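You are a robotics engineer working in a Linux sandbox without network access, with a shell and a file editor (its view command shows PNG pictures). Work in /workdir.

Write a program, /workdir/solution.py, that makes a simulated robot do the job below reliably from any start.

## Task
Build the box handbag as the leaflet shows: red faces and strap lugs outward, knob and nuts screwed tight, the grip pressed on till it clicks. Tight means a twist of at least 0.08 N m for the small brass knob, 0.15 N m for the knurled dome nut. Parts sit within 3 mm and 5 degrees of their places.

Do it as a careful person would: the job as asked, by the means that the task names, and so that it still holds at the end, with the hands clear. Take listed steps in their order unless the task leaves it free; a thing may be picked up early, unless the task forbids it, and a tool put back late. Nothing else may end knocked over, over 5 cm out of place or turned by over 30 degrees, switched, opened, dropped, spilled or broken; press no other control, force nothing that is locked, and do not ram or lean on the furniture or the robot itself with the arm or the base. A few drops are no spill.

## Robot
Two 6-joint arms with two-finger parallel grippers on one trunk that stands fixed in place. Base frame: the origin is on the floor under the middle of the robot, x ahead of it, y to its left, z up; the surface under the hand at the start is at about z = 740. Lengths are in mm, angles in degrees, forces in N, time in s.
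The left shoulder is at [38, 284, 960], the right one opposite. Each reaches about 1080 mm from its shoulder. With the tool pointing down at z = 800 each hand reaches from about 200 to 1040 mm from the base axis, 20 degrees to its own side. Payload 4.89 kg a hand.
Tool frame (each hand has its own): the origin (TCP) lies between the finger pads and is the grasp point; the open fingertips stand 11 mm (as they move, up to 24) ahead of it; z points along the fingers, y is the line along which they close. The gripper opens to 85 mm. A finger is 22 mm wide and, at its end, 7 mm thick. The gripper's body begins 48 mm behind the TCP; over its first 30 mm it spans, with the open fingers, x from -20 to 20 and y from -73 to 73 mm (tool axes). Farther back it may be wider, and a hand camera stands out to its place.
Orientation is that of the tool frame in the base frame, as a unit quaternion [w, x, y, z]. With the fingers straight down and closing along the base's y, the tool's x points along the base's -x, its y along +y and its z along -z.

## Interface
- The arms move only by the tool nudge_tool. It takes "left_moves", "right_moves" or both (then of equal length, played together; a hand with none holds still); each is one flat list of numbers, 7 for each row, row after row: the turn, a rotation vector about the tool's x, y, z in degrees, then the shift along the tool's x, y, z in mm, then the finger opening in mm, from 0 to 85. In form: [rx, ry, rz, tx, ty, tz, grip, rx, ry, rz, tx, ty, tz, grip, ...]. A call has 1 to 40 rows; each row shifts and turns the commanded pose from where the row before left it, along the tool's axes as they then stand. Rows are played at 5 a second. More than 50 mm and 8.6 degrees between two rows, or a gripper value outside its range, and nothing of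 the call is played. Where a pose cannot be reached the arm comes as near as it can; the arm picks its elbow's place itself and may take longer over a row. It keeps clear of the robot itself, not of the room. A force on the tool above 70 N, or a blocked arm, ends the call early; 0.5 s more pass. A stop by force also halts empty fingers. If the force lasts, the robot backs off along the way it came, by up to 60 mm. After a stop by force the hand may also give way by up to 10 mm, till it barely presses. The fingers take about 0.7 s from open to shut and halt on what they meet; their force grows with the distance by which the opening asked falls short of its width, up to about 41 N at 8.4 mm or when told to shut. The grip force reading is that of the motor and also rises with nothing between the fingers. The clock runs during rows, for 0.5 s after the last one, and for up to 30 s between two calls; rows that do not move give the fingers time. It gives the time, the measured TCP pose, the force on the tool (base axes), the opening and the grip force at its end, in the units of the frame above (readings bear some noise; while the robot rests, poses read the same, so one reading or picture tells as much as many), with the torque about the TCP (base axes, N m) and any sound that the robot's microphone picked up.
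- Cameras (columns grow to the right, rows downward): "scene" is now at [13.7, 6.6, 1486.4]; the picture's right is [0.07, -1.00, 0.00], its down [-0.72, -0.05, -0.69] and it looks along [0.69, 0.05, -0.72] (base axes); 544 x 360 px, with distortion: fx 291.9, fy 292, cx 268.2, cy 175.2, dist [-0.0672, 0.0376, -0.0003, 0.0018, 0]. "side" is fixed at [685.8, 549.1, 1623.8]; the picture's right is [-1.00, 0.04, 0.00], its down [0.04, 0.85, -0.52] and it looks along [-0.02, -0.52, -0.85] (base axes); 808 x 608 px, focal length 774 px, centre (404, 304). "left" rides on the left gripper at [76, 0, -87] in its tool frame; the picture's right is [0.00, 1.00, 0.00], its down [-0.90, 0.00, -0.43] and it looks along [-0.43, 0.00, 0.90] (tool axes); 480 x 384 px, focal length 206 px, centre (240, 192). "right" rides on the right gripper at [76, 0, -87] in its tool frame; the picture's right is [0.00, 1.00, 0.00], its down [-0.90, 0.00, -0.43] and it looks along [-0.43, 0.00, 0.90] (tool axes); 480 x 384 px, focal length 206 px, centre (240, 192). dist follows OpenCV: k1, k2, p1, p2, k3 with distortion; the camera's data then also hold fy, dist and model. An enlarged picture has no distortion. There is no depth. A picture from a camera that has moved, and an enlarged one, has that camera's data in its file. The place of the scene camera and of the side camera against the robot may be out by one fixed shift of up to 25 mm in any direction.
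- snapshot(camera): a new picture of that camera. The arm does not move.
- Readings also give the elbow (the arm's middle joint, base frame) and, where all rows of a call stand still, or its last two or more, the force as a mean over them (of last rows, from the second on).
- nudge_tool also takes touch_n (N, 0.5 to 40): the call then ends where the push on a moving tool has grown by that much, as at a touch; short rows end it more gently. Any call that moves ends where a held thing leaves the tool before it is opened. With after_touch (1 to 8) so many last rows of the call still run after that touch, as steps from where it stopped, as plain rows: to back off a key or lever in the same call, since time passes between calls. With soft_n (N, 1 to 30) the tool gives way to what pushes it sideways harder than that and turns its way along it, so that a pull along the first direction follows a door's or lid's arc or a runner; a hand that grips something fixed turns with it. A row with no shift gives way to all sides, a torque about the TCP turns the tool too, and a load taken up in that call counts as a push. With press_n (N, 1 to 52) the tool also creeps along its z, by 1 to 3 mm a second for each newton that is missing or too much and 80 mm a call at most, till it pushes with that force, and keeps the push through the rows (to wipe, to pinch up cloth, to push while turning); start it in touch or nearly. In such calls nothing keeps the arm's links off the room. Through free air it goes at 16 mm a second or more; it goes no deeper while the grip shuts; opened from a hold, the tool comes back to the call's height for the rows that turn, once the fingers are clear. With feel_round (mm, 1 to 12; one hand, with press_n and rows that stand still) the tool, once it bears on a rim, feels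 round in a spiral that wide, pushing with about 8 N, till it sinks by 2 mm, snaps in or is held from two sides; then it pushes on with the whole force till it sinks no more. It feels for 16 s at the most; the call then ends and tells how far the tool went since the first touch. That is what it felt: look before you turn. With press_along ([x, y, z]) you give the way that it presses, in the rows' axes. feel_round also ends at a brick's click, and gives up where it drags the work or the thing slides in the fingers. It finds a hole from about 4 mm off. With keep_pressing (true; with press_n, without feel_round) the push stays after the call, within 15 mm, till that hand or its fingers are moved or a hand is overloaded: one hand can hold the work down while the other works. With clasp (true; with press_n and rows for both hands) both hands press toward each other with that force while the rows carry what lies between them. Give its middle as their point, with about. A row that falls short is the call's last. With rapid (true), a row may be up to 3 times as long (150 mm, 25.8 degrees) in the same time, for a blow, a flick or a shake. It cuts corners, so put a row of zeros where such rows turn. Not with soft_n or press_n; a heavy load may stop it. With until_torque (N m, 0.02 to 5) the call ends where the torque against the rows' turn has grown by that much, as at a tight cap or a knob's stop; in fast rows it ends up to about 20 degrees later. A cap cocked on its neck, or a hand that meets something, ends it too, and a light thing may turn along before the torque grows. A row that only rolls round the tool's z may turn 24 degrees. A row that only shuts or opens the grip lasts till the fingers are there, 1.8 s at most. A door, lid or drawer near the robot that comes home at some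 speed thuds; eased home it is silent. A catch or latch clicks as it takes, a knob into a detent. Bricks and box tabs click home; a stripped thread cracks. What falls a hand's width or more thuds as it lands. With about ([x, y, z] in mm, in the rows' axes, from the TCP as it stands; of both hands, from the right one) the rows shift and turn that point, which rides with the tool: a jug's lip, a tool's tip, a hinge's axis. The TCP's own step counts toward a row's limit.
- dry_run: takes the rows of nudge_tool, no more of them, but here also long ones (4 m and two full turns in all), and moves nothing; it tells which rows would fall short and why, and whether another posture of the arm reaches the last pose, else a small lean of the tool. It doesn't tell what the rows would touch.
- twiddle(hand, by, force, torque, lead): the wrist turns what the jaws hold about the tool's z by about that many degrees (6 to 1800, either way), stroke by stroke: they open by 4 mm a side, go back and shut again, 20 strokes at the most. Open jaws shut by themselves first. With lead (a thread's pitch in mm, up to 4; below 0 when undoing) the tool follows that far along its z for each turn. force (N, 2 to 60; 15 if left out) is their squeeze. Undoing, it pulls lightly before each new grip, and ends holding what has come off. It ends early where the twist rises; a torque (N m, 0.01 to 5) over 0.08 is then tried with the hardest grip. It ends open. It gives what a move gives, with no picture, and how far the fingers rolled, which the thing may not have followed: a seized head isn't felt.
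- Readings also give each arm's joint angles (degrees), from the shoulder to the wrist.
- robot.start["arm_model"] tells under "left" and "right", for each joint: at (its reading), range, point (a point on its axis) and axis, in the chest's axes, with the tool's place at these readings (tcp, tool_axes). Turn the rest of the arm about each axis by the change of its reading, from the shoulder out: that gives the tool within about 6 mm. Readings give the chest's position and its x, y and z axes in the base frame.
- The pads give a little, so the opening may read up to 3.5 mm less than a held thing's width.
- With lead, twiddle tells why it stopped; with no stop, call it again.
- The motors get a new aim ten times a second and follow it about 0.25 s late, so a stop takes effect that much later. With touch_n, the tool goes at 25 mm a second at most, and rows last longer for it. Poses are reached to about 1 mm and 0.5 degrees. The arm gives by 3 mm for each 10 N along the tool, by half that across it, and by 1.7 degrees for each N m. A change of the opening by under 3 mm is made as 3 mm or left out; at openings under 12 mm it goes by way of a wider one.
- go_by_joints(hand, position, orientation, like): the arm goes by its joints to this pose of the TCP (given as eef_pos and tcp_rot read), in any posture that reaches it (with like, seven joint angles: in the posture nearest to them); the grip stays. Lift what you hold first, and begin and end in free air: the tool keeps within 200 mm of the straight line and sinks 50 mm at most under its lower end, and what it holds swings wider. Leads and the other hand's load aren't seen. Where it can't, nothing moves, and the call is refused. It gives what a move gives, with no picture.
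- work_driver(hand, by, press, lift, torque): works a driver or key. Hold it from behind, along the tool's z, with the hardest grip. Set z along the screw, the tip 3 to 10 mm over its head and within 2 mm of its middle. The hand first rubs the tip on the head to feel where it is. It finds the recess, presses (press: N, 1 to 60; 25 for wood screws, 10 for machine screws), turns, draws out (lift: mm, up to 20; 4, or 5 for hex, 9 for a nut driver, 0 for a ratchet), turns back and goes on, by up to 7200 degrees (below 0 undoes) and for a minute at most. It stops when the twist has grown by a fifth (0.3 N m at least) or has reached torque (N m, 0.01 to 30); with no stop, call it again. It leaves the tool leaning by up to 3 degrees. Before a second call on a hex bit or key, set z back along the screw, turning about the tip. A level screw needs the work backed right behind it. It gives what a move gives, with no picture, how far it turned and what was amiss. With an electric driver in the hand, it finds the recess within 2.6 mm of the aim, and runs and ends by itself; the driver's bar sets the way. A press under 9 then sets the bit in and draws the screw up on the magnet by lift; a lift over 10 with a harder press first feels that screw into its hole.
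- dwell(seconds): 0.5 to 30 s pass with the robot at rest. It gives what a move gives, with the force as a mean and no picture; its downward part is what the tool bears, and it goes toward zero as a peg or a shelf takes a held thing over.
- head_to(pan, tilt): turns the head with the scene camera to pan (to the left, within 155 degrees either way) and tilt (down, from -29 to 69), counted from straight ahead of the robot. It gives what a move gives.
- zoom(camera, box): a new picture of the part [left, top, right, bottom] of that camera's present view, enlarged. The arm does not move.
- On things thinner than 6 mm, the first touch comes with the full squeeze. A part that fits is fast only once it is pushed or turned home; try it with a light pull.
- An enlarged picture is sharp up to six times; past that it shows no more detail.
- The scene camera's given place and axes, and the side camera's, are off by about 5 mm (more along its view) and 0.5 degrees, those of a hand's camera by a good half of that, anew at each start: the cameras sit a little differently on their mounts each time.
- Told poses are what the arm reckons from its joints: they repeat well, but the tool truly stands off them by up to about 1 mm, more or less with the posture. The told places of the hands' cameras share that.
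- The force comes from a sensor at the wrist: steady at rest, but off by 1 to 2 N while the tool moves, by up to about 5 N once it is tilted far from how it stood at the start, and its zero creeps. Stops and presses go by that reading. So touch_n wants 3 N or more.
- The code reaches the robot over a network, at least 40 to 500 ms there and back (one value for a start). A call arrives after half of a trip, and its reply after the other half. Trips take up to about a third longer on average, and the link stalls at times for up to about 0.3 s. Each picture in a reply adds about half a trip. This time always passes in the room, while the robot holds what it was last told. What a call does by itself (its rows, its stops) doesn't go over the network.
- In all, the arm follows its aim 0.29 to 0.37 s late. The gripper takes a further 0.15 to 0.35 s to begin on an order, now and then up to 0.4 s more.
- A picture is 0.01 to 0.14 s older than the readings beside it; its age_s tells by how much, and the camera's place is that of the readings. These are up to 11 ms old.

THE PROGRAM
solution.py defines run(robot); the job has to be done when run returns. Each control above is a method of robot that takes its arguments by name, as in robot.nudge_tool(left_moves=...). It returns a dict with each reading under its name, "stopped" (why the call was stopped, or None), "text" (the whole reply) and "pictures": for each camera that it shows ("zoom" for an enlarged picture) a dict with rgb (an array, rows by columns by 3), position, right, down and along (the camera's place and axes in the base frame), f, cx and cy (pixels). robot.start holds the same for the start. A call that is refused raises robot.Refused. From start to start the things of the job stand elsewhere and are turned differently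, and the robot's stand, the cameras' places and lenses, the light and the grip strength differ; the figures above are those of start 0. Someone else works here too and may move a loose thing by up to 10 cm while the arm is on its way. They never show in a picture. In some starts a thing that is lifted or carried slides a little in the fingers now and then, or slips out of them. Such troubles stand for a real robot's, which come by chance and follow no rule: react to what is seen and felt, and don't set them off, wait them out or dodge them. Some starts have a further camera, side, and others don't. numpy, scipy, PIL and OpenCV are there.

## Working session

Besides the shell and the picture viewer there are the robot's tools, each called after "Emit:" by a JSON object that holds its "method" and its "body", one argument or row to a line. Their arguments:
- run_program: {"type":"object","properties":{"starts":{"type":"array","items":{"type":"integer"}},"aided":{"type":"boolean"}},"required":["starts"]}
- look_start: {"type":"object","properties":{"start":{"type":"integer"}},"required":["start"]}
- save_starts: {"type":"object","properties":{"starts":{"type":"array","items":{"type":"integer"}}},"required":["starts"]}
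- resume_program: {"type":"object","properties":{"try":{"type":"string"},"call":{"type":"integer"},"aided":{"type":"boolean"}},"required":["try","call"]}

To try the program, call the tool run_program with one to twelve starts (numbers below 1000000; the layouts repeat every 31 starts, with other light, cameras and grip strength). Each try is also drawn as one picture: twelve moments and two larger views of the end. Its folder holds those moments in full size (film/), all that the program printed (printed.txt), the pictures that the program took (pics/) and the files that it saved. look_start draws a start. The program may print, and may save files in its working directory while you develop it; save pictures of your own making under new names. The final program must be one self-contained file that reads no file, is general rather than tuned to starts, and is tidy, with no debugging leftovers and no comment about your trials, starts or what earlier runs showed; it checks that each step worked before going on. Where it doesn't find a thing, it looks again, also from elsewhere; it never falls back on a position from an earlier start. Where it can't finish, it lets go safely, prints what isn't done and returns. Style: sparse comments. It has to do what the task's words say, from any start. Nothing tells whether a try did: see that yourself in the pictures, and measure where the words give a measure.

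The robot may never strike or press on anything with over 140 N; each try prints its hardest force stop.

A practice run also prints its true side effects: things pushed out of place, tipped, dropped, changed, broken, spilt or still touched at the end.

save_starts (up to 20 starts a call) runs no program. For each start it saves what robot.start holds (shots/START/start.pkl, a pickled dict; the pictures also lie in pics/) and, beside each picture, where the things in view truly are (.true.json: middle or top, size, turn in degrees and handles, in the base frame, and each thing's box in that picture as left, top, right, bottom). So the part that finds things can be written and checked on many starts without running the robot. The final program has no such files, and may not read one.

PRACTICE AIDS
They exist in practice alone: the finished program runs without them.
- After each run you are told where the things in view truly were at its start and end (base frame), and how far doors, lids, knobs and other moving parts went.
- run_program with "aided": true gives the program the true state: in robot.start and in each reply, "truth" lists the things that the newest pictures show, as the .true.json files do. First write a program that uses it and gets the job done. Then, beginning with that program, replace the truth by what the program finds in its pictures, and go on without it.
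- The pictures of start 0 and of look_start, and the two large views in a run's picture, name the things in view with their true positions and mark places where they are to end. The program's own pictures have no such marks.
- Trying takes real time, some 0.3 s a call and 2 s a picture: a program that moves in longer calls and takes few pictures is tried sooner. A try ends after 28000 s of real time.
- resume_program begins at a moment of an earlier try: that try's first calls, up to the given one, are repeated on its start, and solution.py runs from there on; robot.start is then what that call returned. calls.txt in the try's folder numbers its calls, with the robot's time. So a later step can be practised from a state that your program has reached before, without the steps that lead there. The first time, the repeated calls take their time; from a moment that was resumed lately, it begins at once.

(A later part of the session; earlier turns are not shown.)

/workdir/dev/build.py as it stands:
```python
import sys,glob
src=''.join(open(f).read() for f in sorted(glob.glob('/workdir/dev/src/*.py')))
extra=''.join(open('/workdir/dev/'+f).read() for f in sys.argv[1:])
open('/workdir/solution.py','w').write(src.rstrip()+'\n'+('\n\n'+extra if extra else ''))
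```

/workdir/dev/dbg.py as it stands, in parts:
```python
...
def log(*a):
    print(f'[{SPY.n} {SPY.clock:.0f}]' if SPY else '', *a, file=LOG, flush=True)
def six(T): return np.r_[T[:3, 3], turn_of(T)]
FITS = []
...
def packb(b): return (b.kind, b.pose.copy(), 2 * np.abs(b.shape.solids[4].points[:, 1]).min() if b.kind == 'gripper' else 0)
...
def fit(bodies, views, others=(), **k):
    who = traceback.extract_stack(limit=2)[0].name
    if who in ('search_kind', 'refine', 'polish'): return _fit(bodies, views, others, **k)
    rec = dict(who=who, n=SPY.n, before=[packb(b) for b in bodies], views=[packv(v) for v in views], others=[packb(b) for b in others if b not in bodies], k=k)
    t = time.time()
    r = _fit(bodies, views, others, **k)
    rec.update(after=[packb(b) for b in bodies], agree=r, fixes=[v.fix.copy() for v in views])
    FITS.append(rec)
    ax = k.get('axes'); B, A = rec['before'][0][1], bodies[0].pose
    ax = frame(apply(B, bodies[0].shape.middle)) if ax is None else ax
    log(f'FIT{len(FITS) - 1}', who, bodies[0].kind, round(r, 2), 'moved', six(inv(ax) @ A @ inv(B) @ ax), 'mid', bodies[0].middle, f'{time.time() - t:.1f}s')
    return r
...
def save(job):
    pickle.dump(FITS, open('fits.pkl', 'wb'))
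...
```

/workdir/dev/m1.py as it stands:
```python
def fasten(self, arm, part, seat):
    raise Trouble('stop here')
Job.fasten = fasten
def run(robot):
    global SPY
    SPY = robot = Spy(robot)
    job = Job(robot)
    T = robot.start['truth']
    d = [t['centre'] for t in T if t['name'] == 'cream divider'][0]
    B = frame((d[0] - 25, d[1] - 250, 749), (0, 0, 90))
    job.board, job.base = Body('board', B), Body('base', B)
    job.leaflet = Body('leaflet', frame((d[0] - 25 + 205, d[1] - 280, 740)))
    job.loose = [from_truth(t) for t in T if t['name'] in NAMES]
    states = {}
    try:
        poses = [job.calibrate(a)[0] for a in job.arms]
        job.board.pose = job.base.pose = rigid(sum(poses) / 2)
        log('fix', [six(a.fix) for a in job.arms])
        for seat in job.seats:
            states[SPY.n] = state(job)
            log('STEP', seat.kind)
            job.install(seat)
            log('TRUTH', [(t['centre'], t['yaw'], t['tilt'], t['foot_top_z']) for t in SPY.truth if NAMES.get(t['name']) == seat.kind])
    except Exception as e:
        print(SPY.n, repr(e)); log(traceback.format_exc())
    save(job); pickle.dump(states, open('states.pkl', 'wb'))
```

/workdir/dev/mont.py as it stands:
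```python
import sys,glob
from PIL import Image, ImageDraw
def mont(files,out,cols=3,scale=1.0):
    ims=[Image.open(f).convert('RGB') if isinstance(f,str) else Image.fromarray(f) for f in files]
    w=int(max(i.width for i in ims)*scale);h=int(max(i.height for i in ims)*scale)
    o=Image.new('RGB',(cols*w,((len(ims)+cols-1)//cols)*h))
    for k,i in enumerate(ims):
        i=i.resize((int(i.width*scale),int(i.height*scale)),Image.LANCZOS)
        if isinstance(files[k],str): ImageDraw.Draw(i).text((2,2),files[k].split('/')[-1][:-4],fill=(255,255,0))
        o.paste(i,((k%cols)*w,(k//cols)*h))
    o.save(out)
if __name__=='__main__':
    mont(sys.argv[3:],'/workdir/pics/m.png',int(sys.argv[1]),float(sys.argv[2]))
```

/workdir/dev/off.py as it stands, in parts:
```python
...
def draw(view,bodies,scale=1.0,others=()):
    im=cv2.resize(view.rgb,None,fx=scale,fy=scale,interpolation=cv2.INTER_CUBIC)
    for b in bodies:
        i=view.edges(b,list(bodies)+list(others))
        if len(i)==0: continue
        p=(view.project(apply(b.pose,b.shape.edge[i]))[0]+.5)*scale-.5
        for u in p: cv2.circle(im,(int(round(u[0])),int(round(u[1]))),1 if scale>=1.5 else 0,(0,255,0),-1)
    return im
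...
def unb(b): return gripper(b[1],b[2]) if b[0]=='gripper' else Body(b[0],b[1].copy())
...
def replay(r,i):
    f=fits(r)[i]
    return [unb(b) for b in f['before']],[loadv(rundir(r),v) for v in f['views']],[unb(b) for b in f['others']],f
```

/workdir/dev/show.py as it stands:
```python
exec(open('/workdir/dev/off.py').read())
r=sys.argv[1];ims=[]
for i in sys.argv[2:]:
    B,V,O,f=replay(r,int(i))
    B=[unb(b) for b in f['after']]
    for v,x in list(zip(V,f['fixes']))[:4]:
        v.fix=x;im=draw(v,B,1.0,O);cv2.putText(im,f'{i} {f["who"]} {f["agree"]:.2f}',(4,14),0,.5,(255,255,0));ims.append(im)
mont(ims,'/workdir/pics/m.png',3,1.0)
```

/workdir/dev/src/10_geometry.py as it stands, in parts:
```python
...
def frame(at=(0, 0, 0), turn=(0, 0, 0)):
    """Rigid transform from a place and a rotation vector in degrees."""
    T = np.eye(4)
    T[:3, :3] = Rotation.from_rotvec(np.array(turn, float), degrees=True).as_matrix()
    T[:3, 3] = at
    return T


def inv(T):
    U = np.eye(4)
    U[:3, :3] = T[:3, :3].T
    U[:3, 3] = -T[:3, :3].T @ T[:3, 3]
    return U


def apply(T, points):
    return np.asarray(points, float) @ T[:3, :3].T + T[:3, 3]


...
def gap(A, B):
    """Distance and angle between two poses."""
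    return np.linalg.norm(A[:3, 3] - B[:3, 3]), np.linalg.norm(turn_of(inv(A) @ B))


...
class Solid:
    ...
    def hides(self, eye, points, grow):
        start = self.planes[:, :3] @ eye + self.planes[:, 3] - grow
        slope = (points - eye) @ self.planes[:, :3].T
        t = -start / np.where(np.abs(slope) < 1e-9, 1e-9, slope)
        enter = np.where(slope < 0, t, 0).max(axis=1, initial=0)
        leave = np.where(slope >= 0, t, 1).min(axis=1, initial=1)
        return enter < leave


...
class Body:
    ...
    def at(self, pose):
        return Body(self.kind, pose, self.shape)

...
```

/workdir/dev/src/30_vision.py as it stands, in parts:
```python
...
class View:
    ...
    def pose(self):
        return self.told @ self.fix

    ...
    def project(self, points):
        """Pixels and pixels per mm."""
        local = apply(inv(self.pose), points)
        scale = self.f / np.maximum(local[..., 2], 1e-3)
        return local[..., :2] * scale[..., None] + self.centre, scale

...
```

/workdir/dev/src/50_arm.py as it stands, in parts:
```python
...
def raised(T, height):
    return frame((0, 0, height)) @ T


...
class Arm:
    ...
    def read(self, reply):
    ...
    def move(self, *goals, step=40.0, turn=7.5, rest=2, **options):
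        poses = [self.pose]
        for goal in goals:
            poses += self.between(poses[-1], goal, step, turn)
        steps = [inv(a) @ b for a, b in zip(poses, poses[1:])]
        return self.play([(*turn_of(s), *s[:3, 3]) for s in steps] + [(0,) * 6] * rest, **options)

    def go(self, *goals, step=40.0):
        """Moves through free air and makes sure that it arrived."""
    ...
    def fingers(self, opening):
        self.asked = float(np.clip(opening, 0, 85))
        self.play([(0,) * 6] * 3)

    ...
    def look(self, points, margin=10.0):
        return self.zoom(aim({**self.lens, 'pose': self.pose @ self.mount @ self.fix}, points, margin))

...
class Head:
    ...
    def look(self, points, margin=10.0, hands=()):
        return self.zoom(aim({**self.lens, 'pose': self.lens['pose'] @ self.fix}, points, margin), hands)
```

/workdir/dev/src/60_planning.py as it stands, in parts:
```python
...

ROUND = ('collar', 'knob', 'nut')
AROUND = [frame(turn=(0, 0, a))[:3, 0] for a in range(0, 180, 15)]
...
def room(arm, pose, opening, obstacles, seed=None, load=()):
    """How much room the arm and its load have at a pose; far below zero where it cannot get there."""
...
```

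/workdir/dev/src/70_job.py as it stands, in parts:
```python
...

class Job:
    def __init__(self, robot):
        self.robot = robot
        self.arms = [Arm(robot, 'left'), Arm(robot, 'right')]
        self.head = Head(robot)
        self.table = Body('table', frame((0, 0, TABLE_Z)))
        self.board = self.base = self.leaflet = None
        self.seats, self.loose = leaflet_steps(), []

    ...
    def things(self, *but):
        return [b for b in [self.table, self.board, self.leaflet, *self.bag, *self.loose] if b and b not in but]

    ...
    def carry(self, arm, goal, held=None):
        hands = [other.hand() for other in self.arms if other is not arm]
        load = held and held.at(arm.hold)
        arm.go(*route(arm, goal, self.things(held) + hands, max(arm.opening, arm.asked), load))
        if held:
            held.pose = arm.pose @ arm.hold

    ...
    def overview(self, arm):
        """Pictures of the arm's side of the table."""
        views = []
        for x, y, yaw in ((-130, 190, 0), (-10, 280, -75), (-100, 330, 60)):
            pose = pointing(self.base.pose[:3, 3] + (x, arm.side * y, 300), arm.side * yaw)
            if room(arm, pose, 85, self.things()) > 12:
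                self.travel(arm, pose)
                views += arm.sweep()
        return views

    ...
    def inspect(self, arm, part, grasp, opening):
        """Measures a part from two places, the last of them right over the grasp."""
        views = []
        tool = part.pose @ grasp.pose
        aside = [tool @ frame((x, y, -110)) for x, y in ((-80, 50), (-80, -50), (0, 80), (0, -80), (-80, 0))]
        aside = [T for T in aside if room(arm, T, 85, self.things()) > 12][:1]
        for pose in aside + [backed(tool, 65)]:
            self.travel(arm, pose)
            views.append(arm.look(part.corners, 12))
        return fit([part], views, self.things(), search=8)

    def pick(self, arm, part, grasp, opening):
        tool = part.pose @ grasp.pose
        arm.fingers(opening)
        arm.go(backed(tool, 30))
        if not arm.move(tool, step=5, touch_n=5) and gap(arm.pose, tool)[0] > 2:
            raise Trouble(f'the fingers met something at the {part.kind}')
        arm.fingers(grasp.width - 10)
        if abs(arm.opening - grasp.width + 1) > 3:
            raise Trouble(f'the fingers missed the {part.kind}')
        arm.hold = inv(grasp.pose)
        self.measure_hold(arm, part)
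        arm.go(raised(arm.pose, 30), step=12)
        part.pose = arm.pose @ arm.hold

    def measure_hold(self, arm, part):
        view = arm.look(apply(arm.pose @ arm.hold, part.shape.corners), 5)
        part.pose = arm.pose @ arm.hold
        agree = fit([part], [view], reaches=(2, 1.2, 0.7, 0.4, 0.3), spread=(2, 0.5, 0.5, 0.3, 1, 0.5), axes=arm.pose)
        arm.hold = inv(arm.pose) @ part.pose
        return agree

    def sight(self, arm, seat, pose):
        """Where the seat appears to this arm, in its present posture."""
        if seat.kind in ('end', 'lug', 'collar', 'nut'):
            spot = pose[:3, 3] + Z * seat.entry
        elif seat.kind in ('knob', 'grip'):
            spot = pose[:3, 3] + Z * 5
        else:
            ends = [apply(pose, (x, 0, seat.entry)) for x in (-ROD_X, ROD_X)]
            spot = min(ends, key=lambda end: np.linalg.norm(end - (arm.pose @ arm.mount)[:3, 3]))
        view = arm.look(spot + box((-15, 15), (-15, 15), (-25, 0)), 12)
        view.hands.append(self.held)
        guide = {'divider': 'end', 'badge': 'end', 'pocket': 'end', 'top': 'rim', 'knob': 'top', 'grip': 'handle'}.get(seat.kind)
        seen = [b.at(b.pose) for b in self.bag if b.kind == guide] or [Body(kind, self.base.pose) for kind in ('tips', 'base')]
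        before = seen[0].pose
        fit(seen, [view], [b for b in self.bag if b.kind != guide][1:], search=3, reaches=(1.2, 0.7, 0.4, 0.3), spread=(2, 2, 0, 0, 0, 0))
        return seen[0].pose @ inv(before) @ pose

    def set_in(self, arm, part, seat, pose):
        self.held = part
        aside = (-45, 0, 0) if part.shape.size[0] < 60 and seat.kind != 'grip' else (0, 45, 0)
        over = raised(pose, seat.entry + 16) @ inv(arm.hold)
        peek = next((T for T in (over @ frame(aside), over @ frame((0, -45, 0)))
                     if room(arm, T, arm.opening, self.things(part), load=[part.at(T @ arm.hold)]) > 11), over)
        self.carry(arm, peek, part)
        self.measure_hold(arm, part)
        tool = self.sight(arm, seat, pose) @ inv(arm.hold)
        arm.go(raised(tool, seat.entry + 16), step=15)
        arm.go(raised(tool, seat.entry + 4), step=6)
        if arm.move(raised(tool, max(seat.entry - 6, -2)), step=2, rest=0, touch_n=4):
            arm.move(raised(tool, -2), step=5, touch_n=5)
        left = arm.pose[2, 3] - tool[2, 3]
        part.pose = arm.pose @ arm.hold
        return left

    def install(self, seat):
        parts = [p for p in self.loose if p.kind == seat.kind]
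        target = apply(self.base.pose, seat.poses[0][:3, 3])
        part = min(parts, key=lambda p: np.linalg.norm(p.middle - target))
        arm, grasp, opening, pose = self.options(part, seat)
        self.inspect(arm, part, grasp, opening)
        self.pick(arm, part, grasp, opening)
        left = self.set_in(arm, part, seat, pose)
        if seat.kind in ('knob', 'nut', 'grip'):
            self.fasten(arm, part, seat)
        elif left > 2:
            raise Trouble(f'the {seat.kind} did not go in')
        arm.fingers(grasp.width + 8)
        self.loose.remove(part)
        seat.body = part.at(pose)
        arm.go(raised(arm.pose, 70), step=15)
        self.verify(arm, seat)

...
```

```bash
cd /workdir && for s in 10 13; do grep -A22 "STEP" runs/010_start$s/log.txt | cut -c1-200 | grep -v "^ "; grep -E "calib|fix" runs/010_start$s/log.txt; done; python3 dev/show.py 010_start10 5 6 7; cp pics/m.png pics/m1.png;  python3 dev/show.py 010_start13 5 6 7; python3 -c "
from PIL import Image
a=Image.open('/workdir/pics/m1.png');b=Image.open('/workdir/pics/m.png');o=Image.new('RGB',(a.width,a.height*2));o.paste(a,(0,0));o.paste(b,(0,a.height));o.save('/workdir/pics/m.png')"
```

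```text
[69 77] STEP end
[70 86]   nudge r 11  [380.1, -469.8, 1100.3] F [0.2, 0.4, -0.1] T [-0.03, 0.05, 0.01] w 85.3 
[71 90]   nudge l 16  [658.2, 58.4, 937.4] F [-0.3, 0.3, 0.5] T [-0.05, -0.04, -0.01] w 85.3 
[72 91]   nudge l 3  [656.9, 56.6, 937.8] F [0.0, 1.0, -0.1] T [-0.15, 0.0, 0.02] w 85.3 
[74 93]   nudge l 5  [599.4, 132.9, 892.2] F [0.2, 0.1, 0.2] T [0.0, 0.03, 0.0] w 85.3 
[75 93] FIT4 inspect end 0.89 moved [ 0.96 -0.91  0.76 -0.33 -0.19 -0.35] mid [601.96 132.09 790.76] 0.2s
[76 95]   nudge l 3  [599.3, 132.8, 892.3] F [-0.1, -0.2, -0.3] T [0.04, -0.03, 0.0] w 74.5 
[77 96]   nudge l 3  [601.5, 132.5, 859.0] F [-0.4, -0.1, 0.1] T [0.02, -0.07, 0.0] w 74.5 
[78 99]   nudge l 9 {'touch_n': 5} [602.7, 132.3, 828.0] F [-0.2, 0.4, 0.2] T [-0.05, -0.03, 0.01] w 74.5 
[79 100]   nudge l 3  [602.5, 132.1, 827.1] F [-0.5, 0.3, 0.5] T [-0.06, -0.07, 0.0] w 58.1 
[80 100] FIT5 measure_hold end 0.85 moved [-0.73 -0.36 -1.16  1.11 -0.03 -0.17] mid [602.83 132.25 790.81] 0.0s
[81 102]   nudge l 5  [602.1, 132.4, 857.3] F [0.2, -0.7, -0.9] T [0.1, 0.02, -0.01] w 58.1 
[82 105]   nudge l 8  [621.8, 43.2, 975.9] F [-0.3, 0.2, 0.0] T [-0.04, -0.05, 0.01] w 58.1 
[83 105] FIT6 measure_hold end 0.5 moved [-0.72  0.3   0.96 -0.13  0.25  0.71] mid [622.78  42.55 938.5 ] 0.0s
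[84 105] FIT7 sight tips 0.88 moved [ 0.1  -0.62  0.    0.   -0.   -0.  ] mid [620.55  -0.96 880.5 ] 0.0s
[85 106]   nudge l 5  [619.5, 87.6, 976.3] F [-0.1, -0.4, -1.0] T [0.05, -0.02, -0.01] w 58.1 
[86 108]   nudge l 5  [620.7, 88.6, 966.1] F [-0.2, 0.3, 4.7] T [0.04, 0.06, 0.01] w 58.1 
[87 109]   nudge l 6 {'touch_n': 4} [620.8, 88.6, 966.2] F [0.0, 0.0, 0.6] T [-0.01, 0.02, 0.01] w 58.1 stopped in row 3 (left hand): the force on the tool changed by as much as was asked; the command
[87 109] Traceback (most recent call last):
[35 37] FIT0 calibrate board 0.86 moved [ 0.68 -1.07 -0.   -0.   -0.   -0.11] mid [575.68  -1.07 752.9 ] 2.1s
[35 37] FIT1 calibrate board 0.82 moved [-0.01  0.26 -0.   -0.   -0.    0.02] mid [575.66  -0.82 752.9 ] 2.8s
[69 77] FIT2 calibrate board 0.9 moved [ 0.23  0.2  -0.    0.    0.    0.03] mid [575.23   0.2  752.9 ] 1.9s
[69 77] FIT3 calibrate board 0.85 moved [ 0.   -0.02 -0.    0.    0.    0.  ] mid [575.23   0.18 752.9 ] 2.7s
[69 77] fix [array([-0.94, -1.78, -4.12, -0.24,  0.05, -0.09]), array([-0.38, -1.14,  4.21,  0.28, -0.19,  0.32])]
[66 86] STEP end
[67 95]   nudge r 11  [379.2, -469.6, 1100.0] F [0.6, -0.3, -0.6] T [0.03, 0.11, 0.0] w 85.3 
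[68 100]   nudge l 19  [885.1, 71.5, 893.3] F [0.2, -0.6, 0.5] T [0.09, 0.02, 0.01] w 85.3 
[69 101]   nudge l 3  [887.1, 73.6, 894.4] F [0.1, -0.1, 0.1] T [0.04, -0.01, 0.02] w 85.3 
[70 101] FIT4 inspect end 0.0 moved [0. 0. 0. 0. 0. 0.] mid [887.  73. 790.] 0.0s
[71 104]   nudge l 3  [887.1, 73.5, 894.5] F [0.1, 0.3, 0.0] T [-0.02, 0.0, 0.01] w 36.4 
[72 105]   nudge l 3  [887.2, 73.2, 859.1] F [0.3, -0.2, 0.1] T [0.05, 0.03, 0.01] w 36.4 
[73 108]   nudge l 8 {'touch_n': 5} [887.4, 73.5, 829.1] F [0.5, 0.1, 0.6] T [0.0, 0.06, 0.02] w 36.4 
[74 110]   nudge l 3  [887.4, 73.5, 829.2] F [0.7, 0.0, 0.8] T [0.03, 0.07, 0.01] w 20.2 
[75 110] FIT5 measure_hold end 0.0 moved [-0. -0.  0. -0. -0.  0.] mid [887.31  73.17 789.78] 0.0s
[76 112]   nudge l 5  [887.1, 73.4, 858.8] F [0.2, -0.3, -0.4] T [0.06, 0.01, 0.01] w 20.2 
[77 118]   nudge l 26  [724.7, 137.7, 977.4] F [0.2, 0.1, -0.1] T [-0.01, 0.01, 0.02] w 20.2 
[78 118] FIT6 measure_hold end 0.0 moved [ 0. -0.  0. -0. -0. -0.] mid [723.67 136.7  938.1 ] 0.0s
[79 118] FIT7 sight tips 0.0 moved [ 0.  0.  0. -0.  0. -0.] mid [769.74  49.39 880.5 ] 0.0s
[80 121]   nudge l 6  [770.5, 137.8, 977.9] F [0.4, -0.2, -0.3] T [0.03, 0.05, 0.01] w 20.2 
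[81 122]   nudge l 4  [770.2, 137.7, 966.9] F [0.3, -0.2, -0.1] T [0.05, 0.01, 0.02] w 20.2 
[82 124]   nudge l 6 {'touch_n': 4} [769.9, 137.6, 955.9] F [0.6, -0.5, 0.1] T [0.05, 0.08, 0.03] w 20.2 
[83 126]   nudge l 25 {'touch_n': 5} [769.7, 137.6, 951.0] F [0.8, 0.0, 1.1] T [0.0, 0.1, 0.01] w 20.2 stopped in row 4 (left hand): the force on the tool changed by as much as was asked; the commande
[83 126] Traceback (most recent call last):
[35 43] FIT0 calibrate board 0.87 moved [-0.48 -0.83  0.   -0.   -0.    0.  ] mid [724.52  49.17 752.9 ] 1.6s
[35 43] FIT1 calibrate board 0.0 moved [ 0. -0.  0. -0.  0. -0.] mid [724.52  49.17 752.9 ] 1.2s
[66 86] FIT2 calibrate board 0.9 moved [-0.08 -0.37 -0.    0.    0.    0.01] mid [724.92  49.63 752.9 ] 2.2s
[66 86] FIT3 calibrate board 0.86 moved [ 0.04 -0.03 -0.    0.    0.   -0.  ] mid [724.96  49.6  752.9 ] 2.7s
[66 86] fix [array([-1.34,  2.58, -4.27,  0.13,  0.11, -0.09]), array([-0.63,  1.17, -3.6 , -0.12,  0.18, -0.16])]
```

View /workdir/pics/m.png

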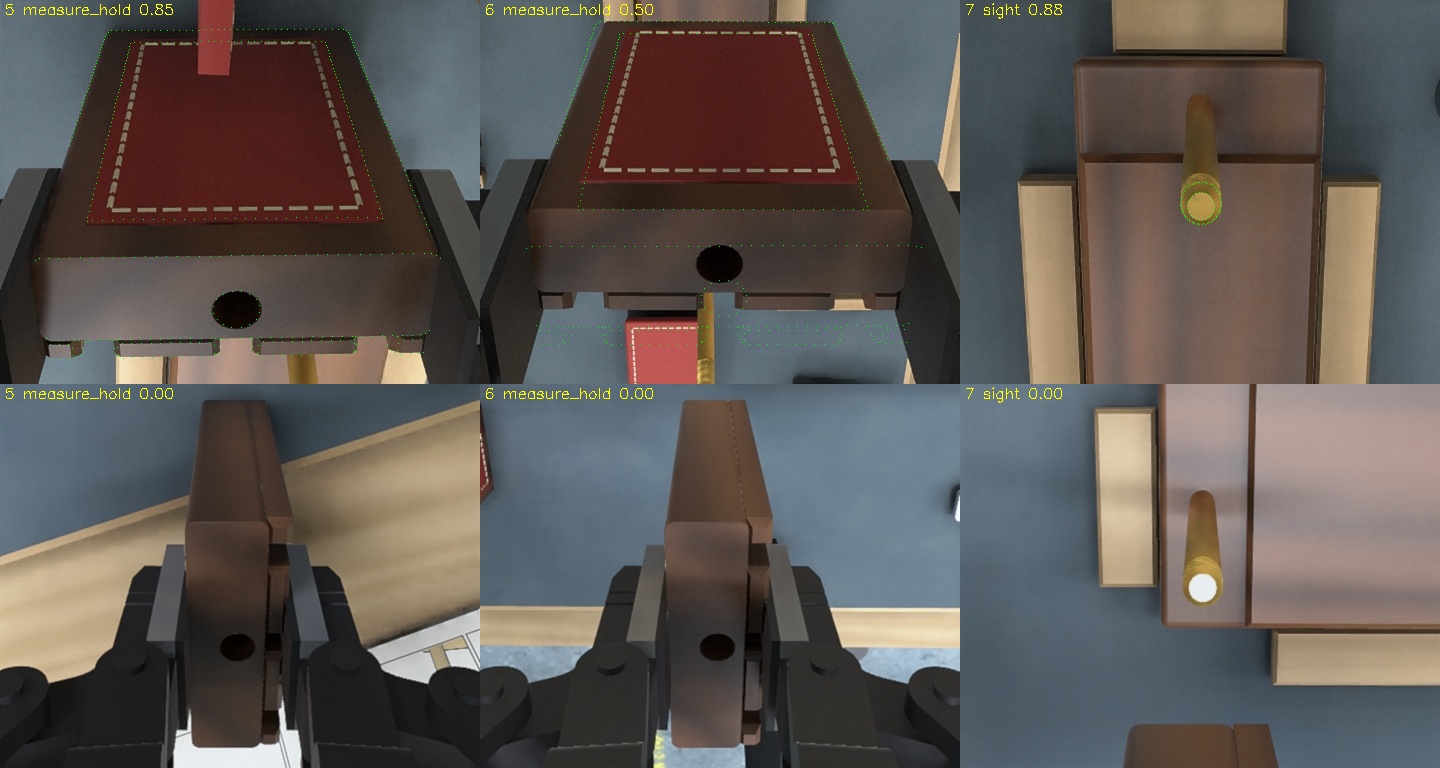

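```bash
cd /workdir && python3 - <<'E'
p='dev/src/10_geometry.py';s=open(p).read()
s=s.replace("        return enter < leave\n","        return (enter < leave) & (start > 0).any()\n")
open(p,'w').write(s)
p='dev/src/70_job.py';s=open(p).read()
a=s.index("    def measure_hold");b=s.index("    def sight")
s=s[:a]+'''    def measure_hold(self, arm, part, fresh=False):
        """Measures how the part sits in the fingers; it may have slid since it was taken."""
        expected = arm.pose @ arm.hold
        view = arm.look(np.vstack([apply(T, part.shape.corners) for T in (expected, raised(expected, -8))]), 5)
        part.pose = arm.pose @ arm.hold
        slim = part.kind in ROUND or part.kind in PANELS
        spread = (2, 1, 0, 0, 0, 1 * (part.kind in PANELS)) if slim else (2, 1, 0.5, 0.5, 1, 1)
        agree = fit([part], [view], reaches=(1.5, 1, 0.6, 0.4, 0.3), spread=spread, axes=arm.pose)
        if fresh:
            arm.agree = agree
        elif agree < arm.agree - 0.06 or gap(part.pose, arm.pose @ arm.hold)[0] > 0.7:
            for slide, pitch in itertools.product((0, 3, 6, 9, 13), (0, -5, 5)):
                trial = part.at(raised(arm.pose @ frame(turn=(0, pitch, 0)) @ arm.hold, -slide))
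                score = refit(trial, view, arm.pose)
                if score > agree:
                    agree, part.pose = score, trial.pose
        arm.hold = inv(arm.pose) @ part.pose
        return agree

'''+s[b:]
s=s.replace("class Job:",'''def refit(trial, view, axes):
    return fit([trial], [view], reaches=(2.5, 1.5, 1, 0.6, 0.4, 0.3), spread=(3, 1, 3, 0.5, 5, 1), axes=axes)


class Job:''')
s=s.replace("        self.measure_hold(arm, part)\n        arm.go(raised(arm.pose, 30)","        self.measure_hold(arm, part, fresh=True)\n        arm.go(raised(arm.pose, 30)")
a=s.index("    def set_in");b=s.index("    def install")
s=s[:a]+'''    def aim_at(self, arm, part, seat, pose):
        """Brings the part beside its seat and looks at both; returns where the seat appears to this arm."""
        aside = (-45, 0, 0) if part.shape.size[0] < 60 and seat.kind != 'grip' else (0, 45, 0)
        over = raised(pose, seat.entry + 22) @ inv(arm.hold)
        peek = next((T for T in (over @ frame(aside), over @ frame((0, -45, 0)))
                     if room(arm, T, arm.opening, self.things(part), load=[part.at(T @ arm.hold)]) > 11), over)
        self.carry(arm, peek, part)
        self.measure_hold(arm, part)
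        self.held = part
        return self.sight(arm, seat, pose)

    def lower(self, arm, part, seat, pose):
        """Lowers the part till it meets something; returns how high it then stands over its seat."""
        arm.go(raised(pose, seat.entry + 16) @ inv(arm.hold), step=15)
        self.measure_hold(arm, part)
        tool = pose @ inv(arm.hold)
        if arm.move(raised(tool, seat.entry + 4), step=5, touch_n=6) \\
                and arm.move(raised(tool, max(seat.entry - 5, -2)), step=2, rest=0, touch_n=6) and seat.entry > 3:
            if seat.entry < 16 or arm.move(raised(tool, 9), step=5, rest=0, touch_n=15):
                arm.move(raised(tool, -3), step=2, touch_n=8)
        part.pose = arm.pose @ arm.hold
        return arm.pose[2, 3] - tool[2, 3]

    def set_in(self, arm, part, seat, pose):
        for attempt in range(4):
            seen = self.aim_at(arm, part, seat, pose)
            left = self.lower(arm, part, seat, seen)
            if left < 2 or seat.kind in ('knob', 'nut', 'grip'):
                return left
            arm.go(raised(arm.pose, seat.entry + 22 - left), step=8)
        return left

'''+s[b:]
s=s.replace("        views = []\n        tool = part.pose @ grasp.pose","        views, arm.asked = [], float(opening)\n        tool = part.pose @ grasp.pose")
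s=s.replace("room(arm, T, 85, self.things()) > 12][:1]","room(arm, T, opening, self.things()) > 12][:1]")
s=s.replace("        arm.fingers(opening)\n        arm.go(backed","        arm.go(backed")
open(p,'w').write(s)
p='dev/src/60_planning.py';s=open(p).read()
s=s.replace("ROUND = ('collar', 'knob', 'nut')","ROUND, PANELS = ('collar', 'knob', 'nut'), ('divider', 'badge', 'pocket')")
open(p,'w').write(s)
p='dev/dbg.py';s=open(p).read()
s=s.replace("('search_kind', 'refine', 'polish')","('search_kind', 'refine', 'polish', 'refit')")
s+='''
def traced(name):
    f = getattr(Job, name)
    def g(self, *a, **k):
        r = f(self, *a, **k)
        if name == 'measure_hold':
            log(name, round(r, 2), 'hold', six(a[0].hold @ a[0].grasp0))
            FITS.append(dict(FITS[-1], who='hold', after=[packb(a[1])], agree=r))
        else: log(name, r)
        return r
    setattr(Job, name, g)
for name in ('measure_hold', 'lower'): traced(name)
_pick = Job.pick
def pick(self, arm, part, grasp, opening):
    arm.grasp0 = grasp.pose
    return _pick(self, arm, part, grasp, opening)
Job.pick = pick
'''
open(p,'w').write(s)
E
python3 dev/build.py dbg.py m1.py
```

```text
(no output)
```

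Emit:
{"method": "run_program", "body": {
  "starts": [10,13],
  "aided": true
}}

```text
start 10: the program ran to its end; ended at 145 s after 117 calls; force stops 0; side effects: bb end0 is still touched; picture: runs/011_start10/film.png
truly, at the start (base frame, mm): walnut bag end middle [601.0, 133.0, 790.0], turned 94.0 degrees; walnut bag end middle [458.0, 203.0, 790.0], turned -90.0 degrees; badge leather panel middle [595.0, 250.0, 787.0], turned -90.0 degrees; cream divider middle [645.0, 250.0, 783.0], turned -90.0 degrees; pocket leather panel middle [697.0, 250.0, 787.0], turned 90.0 degrees; walnut bag rim middle [682.0, -329.0, 761.0], turned 79.0 degrees; leather bag top middle [600.0, -250.0, 758.0], turned -90.0 degrees; strap lug middle [500.0, 81.0, 759.0], turned 90.0 degrees; black collar middle [426.0, -94.0, 754.0], turned 168.0 degrees; strap lug middle [500.0, -81.0, 759.0], turned -90.0 degrees; black collar middle [686.0, 89.0, 754.0], turned 92.0 degrees; brass bag handle middle [474.0, -269.0, 779.0], turned -36.0 degrees; small brass knob middle [547.0, 68.0, 757.0], turned 152.0 degrees; black leather grip middle [491.0, -3.0, 757.0], turned 120.0 degrees; knurled dome nut middle [545.0, 274.0, 758.0], turned -8.0 degrees; knurled dome nut middle [397.0, 19.0, 749.0], turned 96.0 degrees
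truly, at the end (base frame, mm): walnut bag end middle [623.0, 90.0, 944.0], turned 90.0 degrees; walnut bag end middle [458.0, 203.0, 790.0], turned -90.0 degrees; badge leather panel middle [595.0, 250.0, 787.0], turned -90.0 degrees; cream divider middle [645.0, 250.0, 783.0], turned -90.0 degrees; pocket leather panel middle [697.0, 250.0, 787.0], turned 90.0 degrees; walnut bag rim middle [682.0, -329.0, 761.0], turned 79.0 degrees; leather bag top middle [600.0, -250.0, 758.0], turned -90.0 degrees; strap lug middle [500.0, 81.0, 759.0], turned 90.0 degrees; black collar middle [426.0, -94.0, 754.0], turned 168.0 degrees; strap lug middle [500.0, -81.0, 759.0], turned -90.0 degrees; black collar middle [686.0, 89.0, 754.0], turned 92.0 degrees; brass bag handle middle [474.0, -269.0, 779.0], turned -36.0 degrees; small brass knob middle [547.0, 68.0, 757.0], turned 152.0 degrees; black leather grip middle [491.0, -3.0, 757.0], turned 120.0 degrees; knurled dome nut middle [545.0, 274.0, 758.0], turned -8.0 degrees; knurled dome nut middle [397.0, 19.0, 749.0], turned 96.0 degrees
117 Trouble('the end did not go in')

start 13: the program ran to its end; ended at 350 s after 208 calls; force stops 0; side effects: bb lid is still touched; picture: runs/011_start13/film.png
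truly, at the start (base frame, mm): walnut bag end middle [683.0, 287.0, 790.0], turned -92.0 degrees; walnut bag end middle [887.0, 73.0, 790.0], turned -110.0 degrees; badge leather panel middle [745.0, 300.0, 787.0], turned -90.0 degrees; cream divider middle [795.0, 300.0, 783.0], turned -90.0 degrees; pocket leather panel middle [847.0, 300.0, 787.0], turned 90.0 degrees; walnut bag rim middle [840.0, -200.0, 761.0], turned -90.0 degrees; leather bag top middle [750.0, -200.0, 758.0], turned -90.0 degrees; strap lug middle [650.0, 131.0, 759.0], turned 90.0 degrees; black collar middle [642.0, -113.0, 754.0], turned -45.0 degrees; strap lug middle [650.0, -31.0, 759.0], turned -90.0 degrees; black collar middle [554.0, 176.0, 750.0], turned 102.0 degrees; brass bag handle middle [628.0, -249.0, 779.0], turned 103.0 degrees; small brass knob middle [703.0, -37.0, 757.0], turned -154.0 degrees; black leather grip middle [602.0, 120.0, 757.0], turned -67.0 degrees; knurled dome nut middle [920.0, 203.0, 750.0], turned -89.0 degrees; knurled dome nut middle [582.0, -59.0, 758.0], turned -7.0 degrees
truly, at the end (base frame, mm): walnut bag end middle [769.0, -40.0, 806.0], turned -90.0 degrees; walnut bag end middle [769.0, 137.0, 806.0], turned 90.0 degrees; badge leather panel middle [748.0, 48.0, 808.0], turned -90.0 degrees; cream divider middle [769.0, 48.0, 804.0], turned 90.0 degrees; pocket leather panel middle [791.0, 48.0, 808.0], turned 90.0 degrees; walnut bag rim middle [770.0, 49.0, 851.0], turned -90.0 degrees; leather bag top middle [746.0, -200.0, 759.0], turned -90.0 degrees; strap lug middle [650.0, 131.0, 759.0], turned 90.0 degrees; black collar middle [642.0, -113.0, 754.0], turned -45.0 degrees; strap lug middle [650.0, -31.0, 759.0], turned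 -90.0 degrees; black collar middle [554.0, 176.0, 749.0], turned 102.0 degrees; brass bag handle middle [628.0, -249.0, 779.0], turned 103.0 degrees; small brass knob middle [703.0, -37.0, 757.0], turned -154.0 degrees; black leather grip middle [602.0, 120.0, 757.0], turned -67.0 degrees; knurled dome nut middle [920.0, 203.0, 750.0], turned -89.0 degrees; knurled dome nut middle [582.0, -59.0, 758.0], turned -7.0 degrees
208 Trouble('the fingers missed the top')
```

```bash
cd /workdir && sed -n '/STEP/,$p' runs/011_start10/log.txt | cut -c1-150 | head -48; echo; sed -n '/STEP/,$p' runs/011_start13/log.txt | grep -E "FIT|STEP|lower|TRUTH|stopped|measure" | cut -c1-150 | grep -v "FIT.*measure"; tail -20 runs/011_start13/log.txt | cut -c1-150 | grep nudge
```

```text
[70 79] STEP end
[71 87]   nudge r 10  [379.5, -469.4, 1099.8] F [0.4, 0.1, 0.0] T [0.0, 0.08, 0.0] w 85.3 
[72 90]   nudge l 16  [655.3, 56.5, 936.0] F [-0.2, 0.7, 0.6] T [-0.1, -0.04, 0.02] w 74.5 
[74 92]   nudge l 5  [600.3, 132.3, 893.3] F [-0.3, 0.1, -0.4] T [0.0, -0.05, 0.01] w 74.5 
[75 92] FIT4 inspect end 0.89 moved [ 0.7  -0.81  0.79 -0.34 -0.14 -0.37] mid [601.7  132.19 790.79] 0.2s
[76 94]   nudge l 3  [600.0, 131.9, 858.5] F [-0.1, 0.3, 0.7] T [-0.03, -0.03, 0.0] w 74.5 
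[77 96]   nudge l 9 {'touch_n': 5} [602.4, 131.5, 827.8] F [-0.3, -0.1, -0.1] T [0.01, -0.06, 0.01] w 74.5 
[78 98]   nudge l 3  [602.4, 131.5, 827.8] F [-0.2, 0.0, 0.3] T [-0.01, -0.04, 0.02] w 58.1 
[79 98] FIT5 measure_hold end 0.85 moved [ 0.01 -0.47 -0.37  0.65  0.59  0.03] mid [602.3  132.64 791.1 ] 0.0s
[79 98] measure_hold 0.85 hold [ 0.01 -0.47 -0.37  0.65  0.59  0.03]
[80 100]   nudge l 5  [601.9, 131.7, 857.7] F [-0.3, -0.2, -1.3] T [0.02, -0.04, 0.0] w 58.1 
[81 103]   nudge l 9  [620.2, 43.0, 982.3] F [-0.1, 0.4, 0.2] T [-0.06, -0.02, 0.01] w 58.1 
[82 103] FIT7 measure_hold end 0.87 moved [ 0.02  0.   -0.01  0.04 -0.05  0.07] mid [621.18  44.31 945.38] 0.0s
[82 103] measure_hold 0.87 hold [ 0.04 -0.47 -0.38  0.7   0.54  0.1 ]
[83 103] FIT9 sight tips 0.82 moved [ 0.24 -0.3   0.   -0.   -0.   -0.  ] mid [620.66  -0.7  880.5 ] 0.1s
[84 105]   nudge l 5  [620.2, 85.8, 976.3] F [-0.3, -0.1, -0.4] T [0.02, -0.05, 0.0] w 58.1 
[85 105] FIT10 measure_hold end 0.87 moved [-0.04 -0.01  0.02 -0.    0.02  0.02] mid [620.75  86.47 939.15] 0.0s
[85 105] measure_hold 0.87 hold [-0.   -0.48 -0.35  0.7   0.56  0.12]
[86 106]   nudge l 5 {'touch_n': 6} [620.0, 86.5, 964.0] F [-0.3, -0.1, 0.2] T [0.01, -0.05, 0.01] w 58.1 
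[87 108]   nudge l 5 {'touch_n': 6} [621.1, 87.0, 955.2] F [-0.4, 0.4, 0.2] T [-0.1, 0.03, 0.0] w 58.1 
[88 110]   nudge l 21 {'touch_n': 15} [620.8, 87.0, 949.2] F [-0.4, 0.0, 1.1] T [-0.04, 0.03, 0.0] w 58.1 stopped in row 4 (left hand): the force on t
[88 110] lower 106.15767577428494
[89 112]   nudge l 7  [620.9, 87.3, 981.3] F [-0.8, 0.0, -1.4] T [-0.01, -0.12, 0.0] w 58.1 
[90 113]   nudge l 4  [621.7, 43.0, 983.4] F [-0.1, 0.4, -1.1] T [-0.07, -0.02, 0.0] w 58.1 
[91 113] FIT12 measure_hold end 0.87 moved [ 0.02  0.01 -0.08  0.    0.01 -0.03] mid [622.22  43.64 946.32] 0.0s
[91 113] measure_hold 0.87 hold [ 0.02 -0.47 -0.43  0.7   0.57  0.09]
[92 113] FIT14 sight tips 0.8 moved [ 0.44 -0.48  0.    0.   -0.   -0.  ] mid [620.85  -0.88 880.5 ] 0.0s
[93 115]   nudge l 5  [619.8, 86.1, 976.2] F [0.2, -0.4, -0.4] T [0.05, 0.01, 0.0] w 58.1 
[94 115] FIT15 measure_hold end 0.87 moved [ 0.   -0.01 -0.01 -0.02  0.01 -0.  ] mid [620.59  87.16 938.94] 0.0s
[94 115] measure_hold 0.87 hold [ 0.02 -0.48 -0.45  0.68  0.58  0.09]
[95 117]   nudge l 5 {'touch_n': 6} [620.2, 86.2, 964.2] F [0.1, -0.1, -0.6] T [0.0, 0.0, 0.0] w 58.1 
[96 118]   nudge l 5 {'touch_n': 6} [621.1, 87.0, 954.7] F [-0.7, 0.9, -0.4] T [-0.15, -0.02, 0.01] w 58.1 
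[97 120]   nudge l 21 {'touch_n': 15} [620.8, 86.6, 949.0] F [-1.3, -0.6, 0.5] T [-0.15, -0.09, 0.0] w 58.1 stopped in row 4 (left hand): the force on
[97 120] lower 106.04963375833916
[98 122]   nudge l 7  [621.9, 87.6, 982.0] F [-1.0, 0.4, -0.4] T [-0.06, -0.16, -0.01] w 58.1 
[99 124]   nudge l 4  [620.9, 42.3, 981.9] F [-0.5, 0.5, -0.9] T [-0.06, -0.07, 0.0] w 58.1 
[100 124] FIT17 measure_hold end 0.87 moved [-0.07  0.   -0.28 -0.02  0.32 -0.04] mid [621.49  43.35 945.45] 0.0s
[100 124] measure_hold 0.87 hold [-0.06 -0.48 -0.73  0.65  0.89  0.04]
[101 124] FIT19 sight tips 0.88 moved [ 0.44  0.23  0.    0.    0.   -0.  ] mid [620.85  -0.17 880.5 ] 0.0s
[102 126]   nudge l 6  [619.6, 86.5, 975.9] F [-0.4, -0.3, -0.9] T [0.02, -0.06, 0.0] w 58.1 
[103 127]   nudge l 3  [622.2, 88.4, 975.5] F [-0.7, 0.0, -1.0] T [0.0, -0.11, 0.0] w 58.1 
[104 127] FIT20 measure_hold end 0.87 moved [-0.   -0.01 -0.02 -0.02 -0.01  0.03] mid [622.68  89.29 938.93] 0.0s
[104 127] measure_hold 0.87 hold [-0.06 -0.49 -0.75  0.63  0.88  0.07]
[105 129]   nudge l 5 {'touch_n': 6} [620.2, 87.0, 963.6] F [-0.1, 0.4, 0.0] T [-0.06, -0.01, 0.01] w 58.1 
[106 130]   nudge l 5 {'touch_n': 6} [621.3, 87.9, 954.8] F [-0.9, 1.1, 0.1] T [-0.13, -0.05, -0.01] w 58.1 
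[107 132]   nudge l 21 {'touch_n': 15} [621.0, 87.5, 948.5] F [-0.6, -0.6, 0.8] T [-0.15, -0.02, 0.0] w 58.1 stopped in row 5 (left hand): the force o
[107 132] lower 105.85602142195535
[108 134]   nudge l 7  [621.2, 87.5, 981.7] F [0.5, 0.6, -0.9] T [-0.09, 0.06, -0.01] w 58.1 

[66 88] STEP end
[69 103] FIT4 inspect end 0.86 moved [-0.65 -0.83  0.89  0.36 -0.04 -0.24] mid [886.35  72.17 790.89] 0.1s
[73 109] measure_hold 0.84 hold [-0.27 -0.53  0.47  0.28 -0.24 -0.06]
[76 117] measure_hold 0.86 hold [-0.28 -0.56  0.38  0.32 -0.21 -0.09]
[77 117] FIT9 sight tips 0.66 moved [-0.05  0.12  0.    0.   -0.    0.  ] mid [769.74  49.56 880.5 ] 0.0s
[79 120] measure_hold 0.84 hold [-0.17 -0.57  0.26  0.29 -0.14 -0.09]
[83 131]   nudge l 9 {'touch_n': 8} [769.8, 137.0, 846.5] F [0.6, 0.2, 1.3] T [0.07, 0.04, 0.02] w 20.2 stopped in row 9 (left hand): the force on the
[83 131] lower 1.045005668328713
[86 135] FIT12 verify end 0.82 moved [-1.64 -1.19  0.    0.   -0.   -0.17] mid [768.16 136.34 806.  ] 0.0s
[86 135] TRUTH [([683.0, 287.0, 790.0], -92.0, 0, [749.0, 831.0]), ([769.0, 137.0, 806.0], 90.0, 0, [765.0, 847.0])]
[86 135] STEP end
[91 145] FIT13 inspect end 0.88 moved [-0.41 -0.94  0.75  0.17  0.05  0.37] mid [682.59 286.06 790.75] 0.1s
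[95 152] measure_hold 0.84 hold [ 0.41 -0.79  0.05 -0.53 -0.03  0.08]
[98 158] measure_hold 0.82 hold [ 0.55 -0.81  0.02 -0.46 -0.04 -0.05]
[99 158] FIT18 sight tips 0.86 moved [-0.03 -1.03  0.    0.    0.    0.  ] mid [769.76  48.4  880.5 ] 0.1s
[101 160] measure_hold 0.8 hold [ 0.62 -0.79 -0.1  -0.38  0.01 -0.07]
[105 172] lower 1.1153053528158807
[109 178] FIT21 verify end 0.79 moved [ 0.8  -0.9   0.   -0.    0.   -0.27] mid [770.57 -39.57 806.  ] 0.0s
[109 178] TRUTH [([771.0, -38.0, 806.0], -90.0, 0, [765.0, 847.0]), ([769.0, 137.0, 806.0], 90.0, 0, [765.0, 847.0])]
[109 178] STEP divider
[113 184] FIT22 inspect divider 0.92 moved [-0.2  -0.32  0.97 -0.01 -0.28 -0.01] mid [794.8  299.68 783.97] 0.1s
[117 191] measure_hold 0.86 hold [ 0.53 -0.53 -0.    0.    0.   -0.01]
[120 200] measure_hold 0.85 hold [ 0.51 -0.51 -0.   -0.    0.    0.01]
[121 200] FIT27 sight end 0.79 moved [-1.93 -0.68  0.   -0.   -0.    0.  ] mid [767.87 136.85 806.  ] 0.0s
[123 202] measure_hold 0.92 hold [ 0.34 -0.55 -0.   -0.    0.    0.01]
[127 212] lower -0.8249505154047938
[131 218] FIT30 verify divider 0.86 moved [-1.74 -0.71  0.    0.   -0.    0.1 ] mid [768.05  48.72 805.  ] 0.0s
[131 218] TRUTH [([769.0, 48.0, 804.0], 90.0, 0, [770.0, 838.0])]
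[131 218] STEP badge
[136 229] FIT31 inspect badge 0.89 moved [ 1.75 -0.25  0.93  0.93  0.51  0.2 ] mid [746.75 299.75 787.93] 0.1s
[140 235] measure_hold 0.82 hold [ 0.29 -0.86 -0.    0.    0.    0.02]
[143 240] measure_hold 0.84 hold [ 0.05 -0.74  0.    0.   -0.    0.21]
[144 240] FIT36 sight end 0.58 moved [-0.81 -1.72  0.    0.    0.    0.  ] mid [769.   135.82 806.  ] 0.1s
[146 243] measure_hold 0.8 hold [ 0.16 -0.41  0.    0.   -0.   -0.06]
[150 253] lower 0.47504900820013063
[154 259] FIT39 verify badge 0.84 moved [-0.39 -0.35  0.   -0.   -0.    0.05] mid [748.43  49.09 809.  ] 0.0s
[154 259] TRUTH [([748.0, 48.0, 808.0], -90.0, 0, [770.0, 846.0])]
[154 259] STEP pocket
[159 266] FIT40 inspect pocket 0.9 moved [-0.86 -1.36  0.15 -0.33  1.41 -0.05] mid [846.14 298.64 787.15] 0.1s
[163 272] measure_hold 0.75 hold [-0.09 -0.76 -0.    0.    0.   -0.07]
[166 278] measure_hold 0.77 hold [-0.19 -0.72 -0.    0.    0.    0.16]
[167 278] FIT45 sight end 0.57 moved [-0.41 -1.89  0.   -0.   -0.    0.  ] mid [769.39 135.64 806.  ] 0.0s
[169 281] measure_hold 0.83 hold [-0.23 -0.83 -0.    0.    0.   -0.03]
[173 290] lower -1.0249490216343702
[177 296] FIT48 verify pocket 0.72 moved [-1.22 -1.49  0.   -0.   -0.    0.15] mid [789.55  47.94 809.  ] 0.0s
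[177 296] TRUTH [([790.0, 48.0, 808.0], 90.0, 0, [770.0, 846.0])]
[177 296] STEP rim
[182 308] FIT49 inspect rim 0.88 moved [-0.47 -0.4   0.29  0.07 -0.88 -0.09] mid [ 839.53 -200.4   761.29] 0.1s
[186 314] measure_hold 0.91 hold [-0.36 -0.13  0.41  0.14  0.08  0.4 ]
[190 321] measure_hold 0.77 hold [-0.62 -0.2   0.68 -0.02  0.16  0.41]
[191 321] FIT54 sight tips 0.86 moved [ 0.1  -0.78  0.   -0.    0.    0.  ] mid [769.88  48.65 880.5 ] 0.1s
[193 324] measure_hold 0.78 hold [-0.39  0.01  0.75  0.51  0.37  0.33]
[197 333] lower 0.8656313661130071
[201 339] FIT57 verify rim 0.92 moved [ 0.69 -0.12  0.    0.    0.   -0.01] mid [770.48  49.31 851.  ] 0.0s
[201 339] TRUTH [([770.0, 49.0, 851.0], -90.0, 0, [847.0, 855.0])]
[201 339] STEP top
[205 344] FIT58 inspect top 0.84 moved [ 0.03 -0.58  2.12 -0.4   2.5  -0.1 ] mid [ 750.03 -200.58  760.12] 0.2s
[202 342]   nudge r 9  [700.5, -120.7, 885.5] F [1.5, 0.8, -0.5] T [-0.13, 0.19, 0.01] w 61.9 
[204 344]   nudge r 5  [750.5, -199.7, 841.8] F [0.3, 0.5, -0.5] T [-0.08, 0.05, -0.01] w 61.9 
[206 346]   nudge r 3  [752.8, -200.0, 808.0] F [0.0, -0.9, -0.8] T [0.13, -0.02, 0.01] w 61.9 
[207 348]   nudge r 8 {'touch_n': 5} [751.0, -200.5, 779.0] F [0.6, 0.1, -0.6] T [-0.04, 0.08, 0.01] w 61.9 
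[208 350]   nudge r 3  [752.1, -200.3, 782.2] F [0.8, -0.6, 7.5] T [0.0, 0.19, 0.01] w 36.0 
```

```bash
cd /workdir && cat > /tmp/a.py <<'E'
exec(open('/workdir/dev/off.py').read())
ims=[]
B,V,O,f=replay('011_start13',58)
for v in V: ims.append(draw(v,B,1.0,O))
B,V,O,f=replay('011_start13',54)
for v in V: ims.append(v.rgb)
B,V,O,f=replay('011_start10',1)
for v in (V[2],V[6]):
    p=v.project(apply(B[1].pose,(88,0,124)))[0].astype(int)
    ims.append(cv2.resize(np.pad(v.rgb,((40,40),(50,50),(0,0)))[p[1]:p[1]+80,p[0]:p[0]+100],(480,384),interpolation=cv2.INTER_CUBIC))
B,V,O,f=replay('011_start13',45)
for v in V: ims.append(draw(v,[unb(b) for b in f['after']],1.0,O))
mont(ims,'/workdir/pics/m.png',3,1.0)
E
python3 /tmp/a.py
```

```text
(no output)
```

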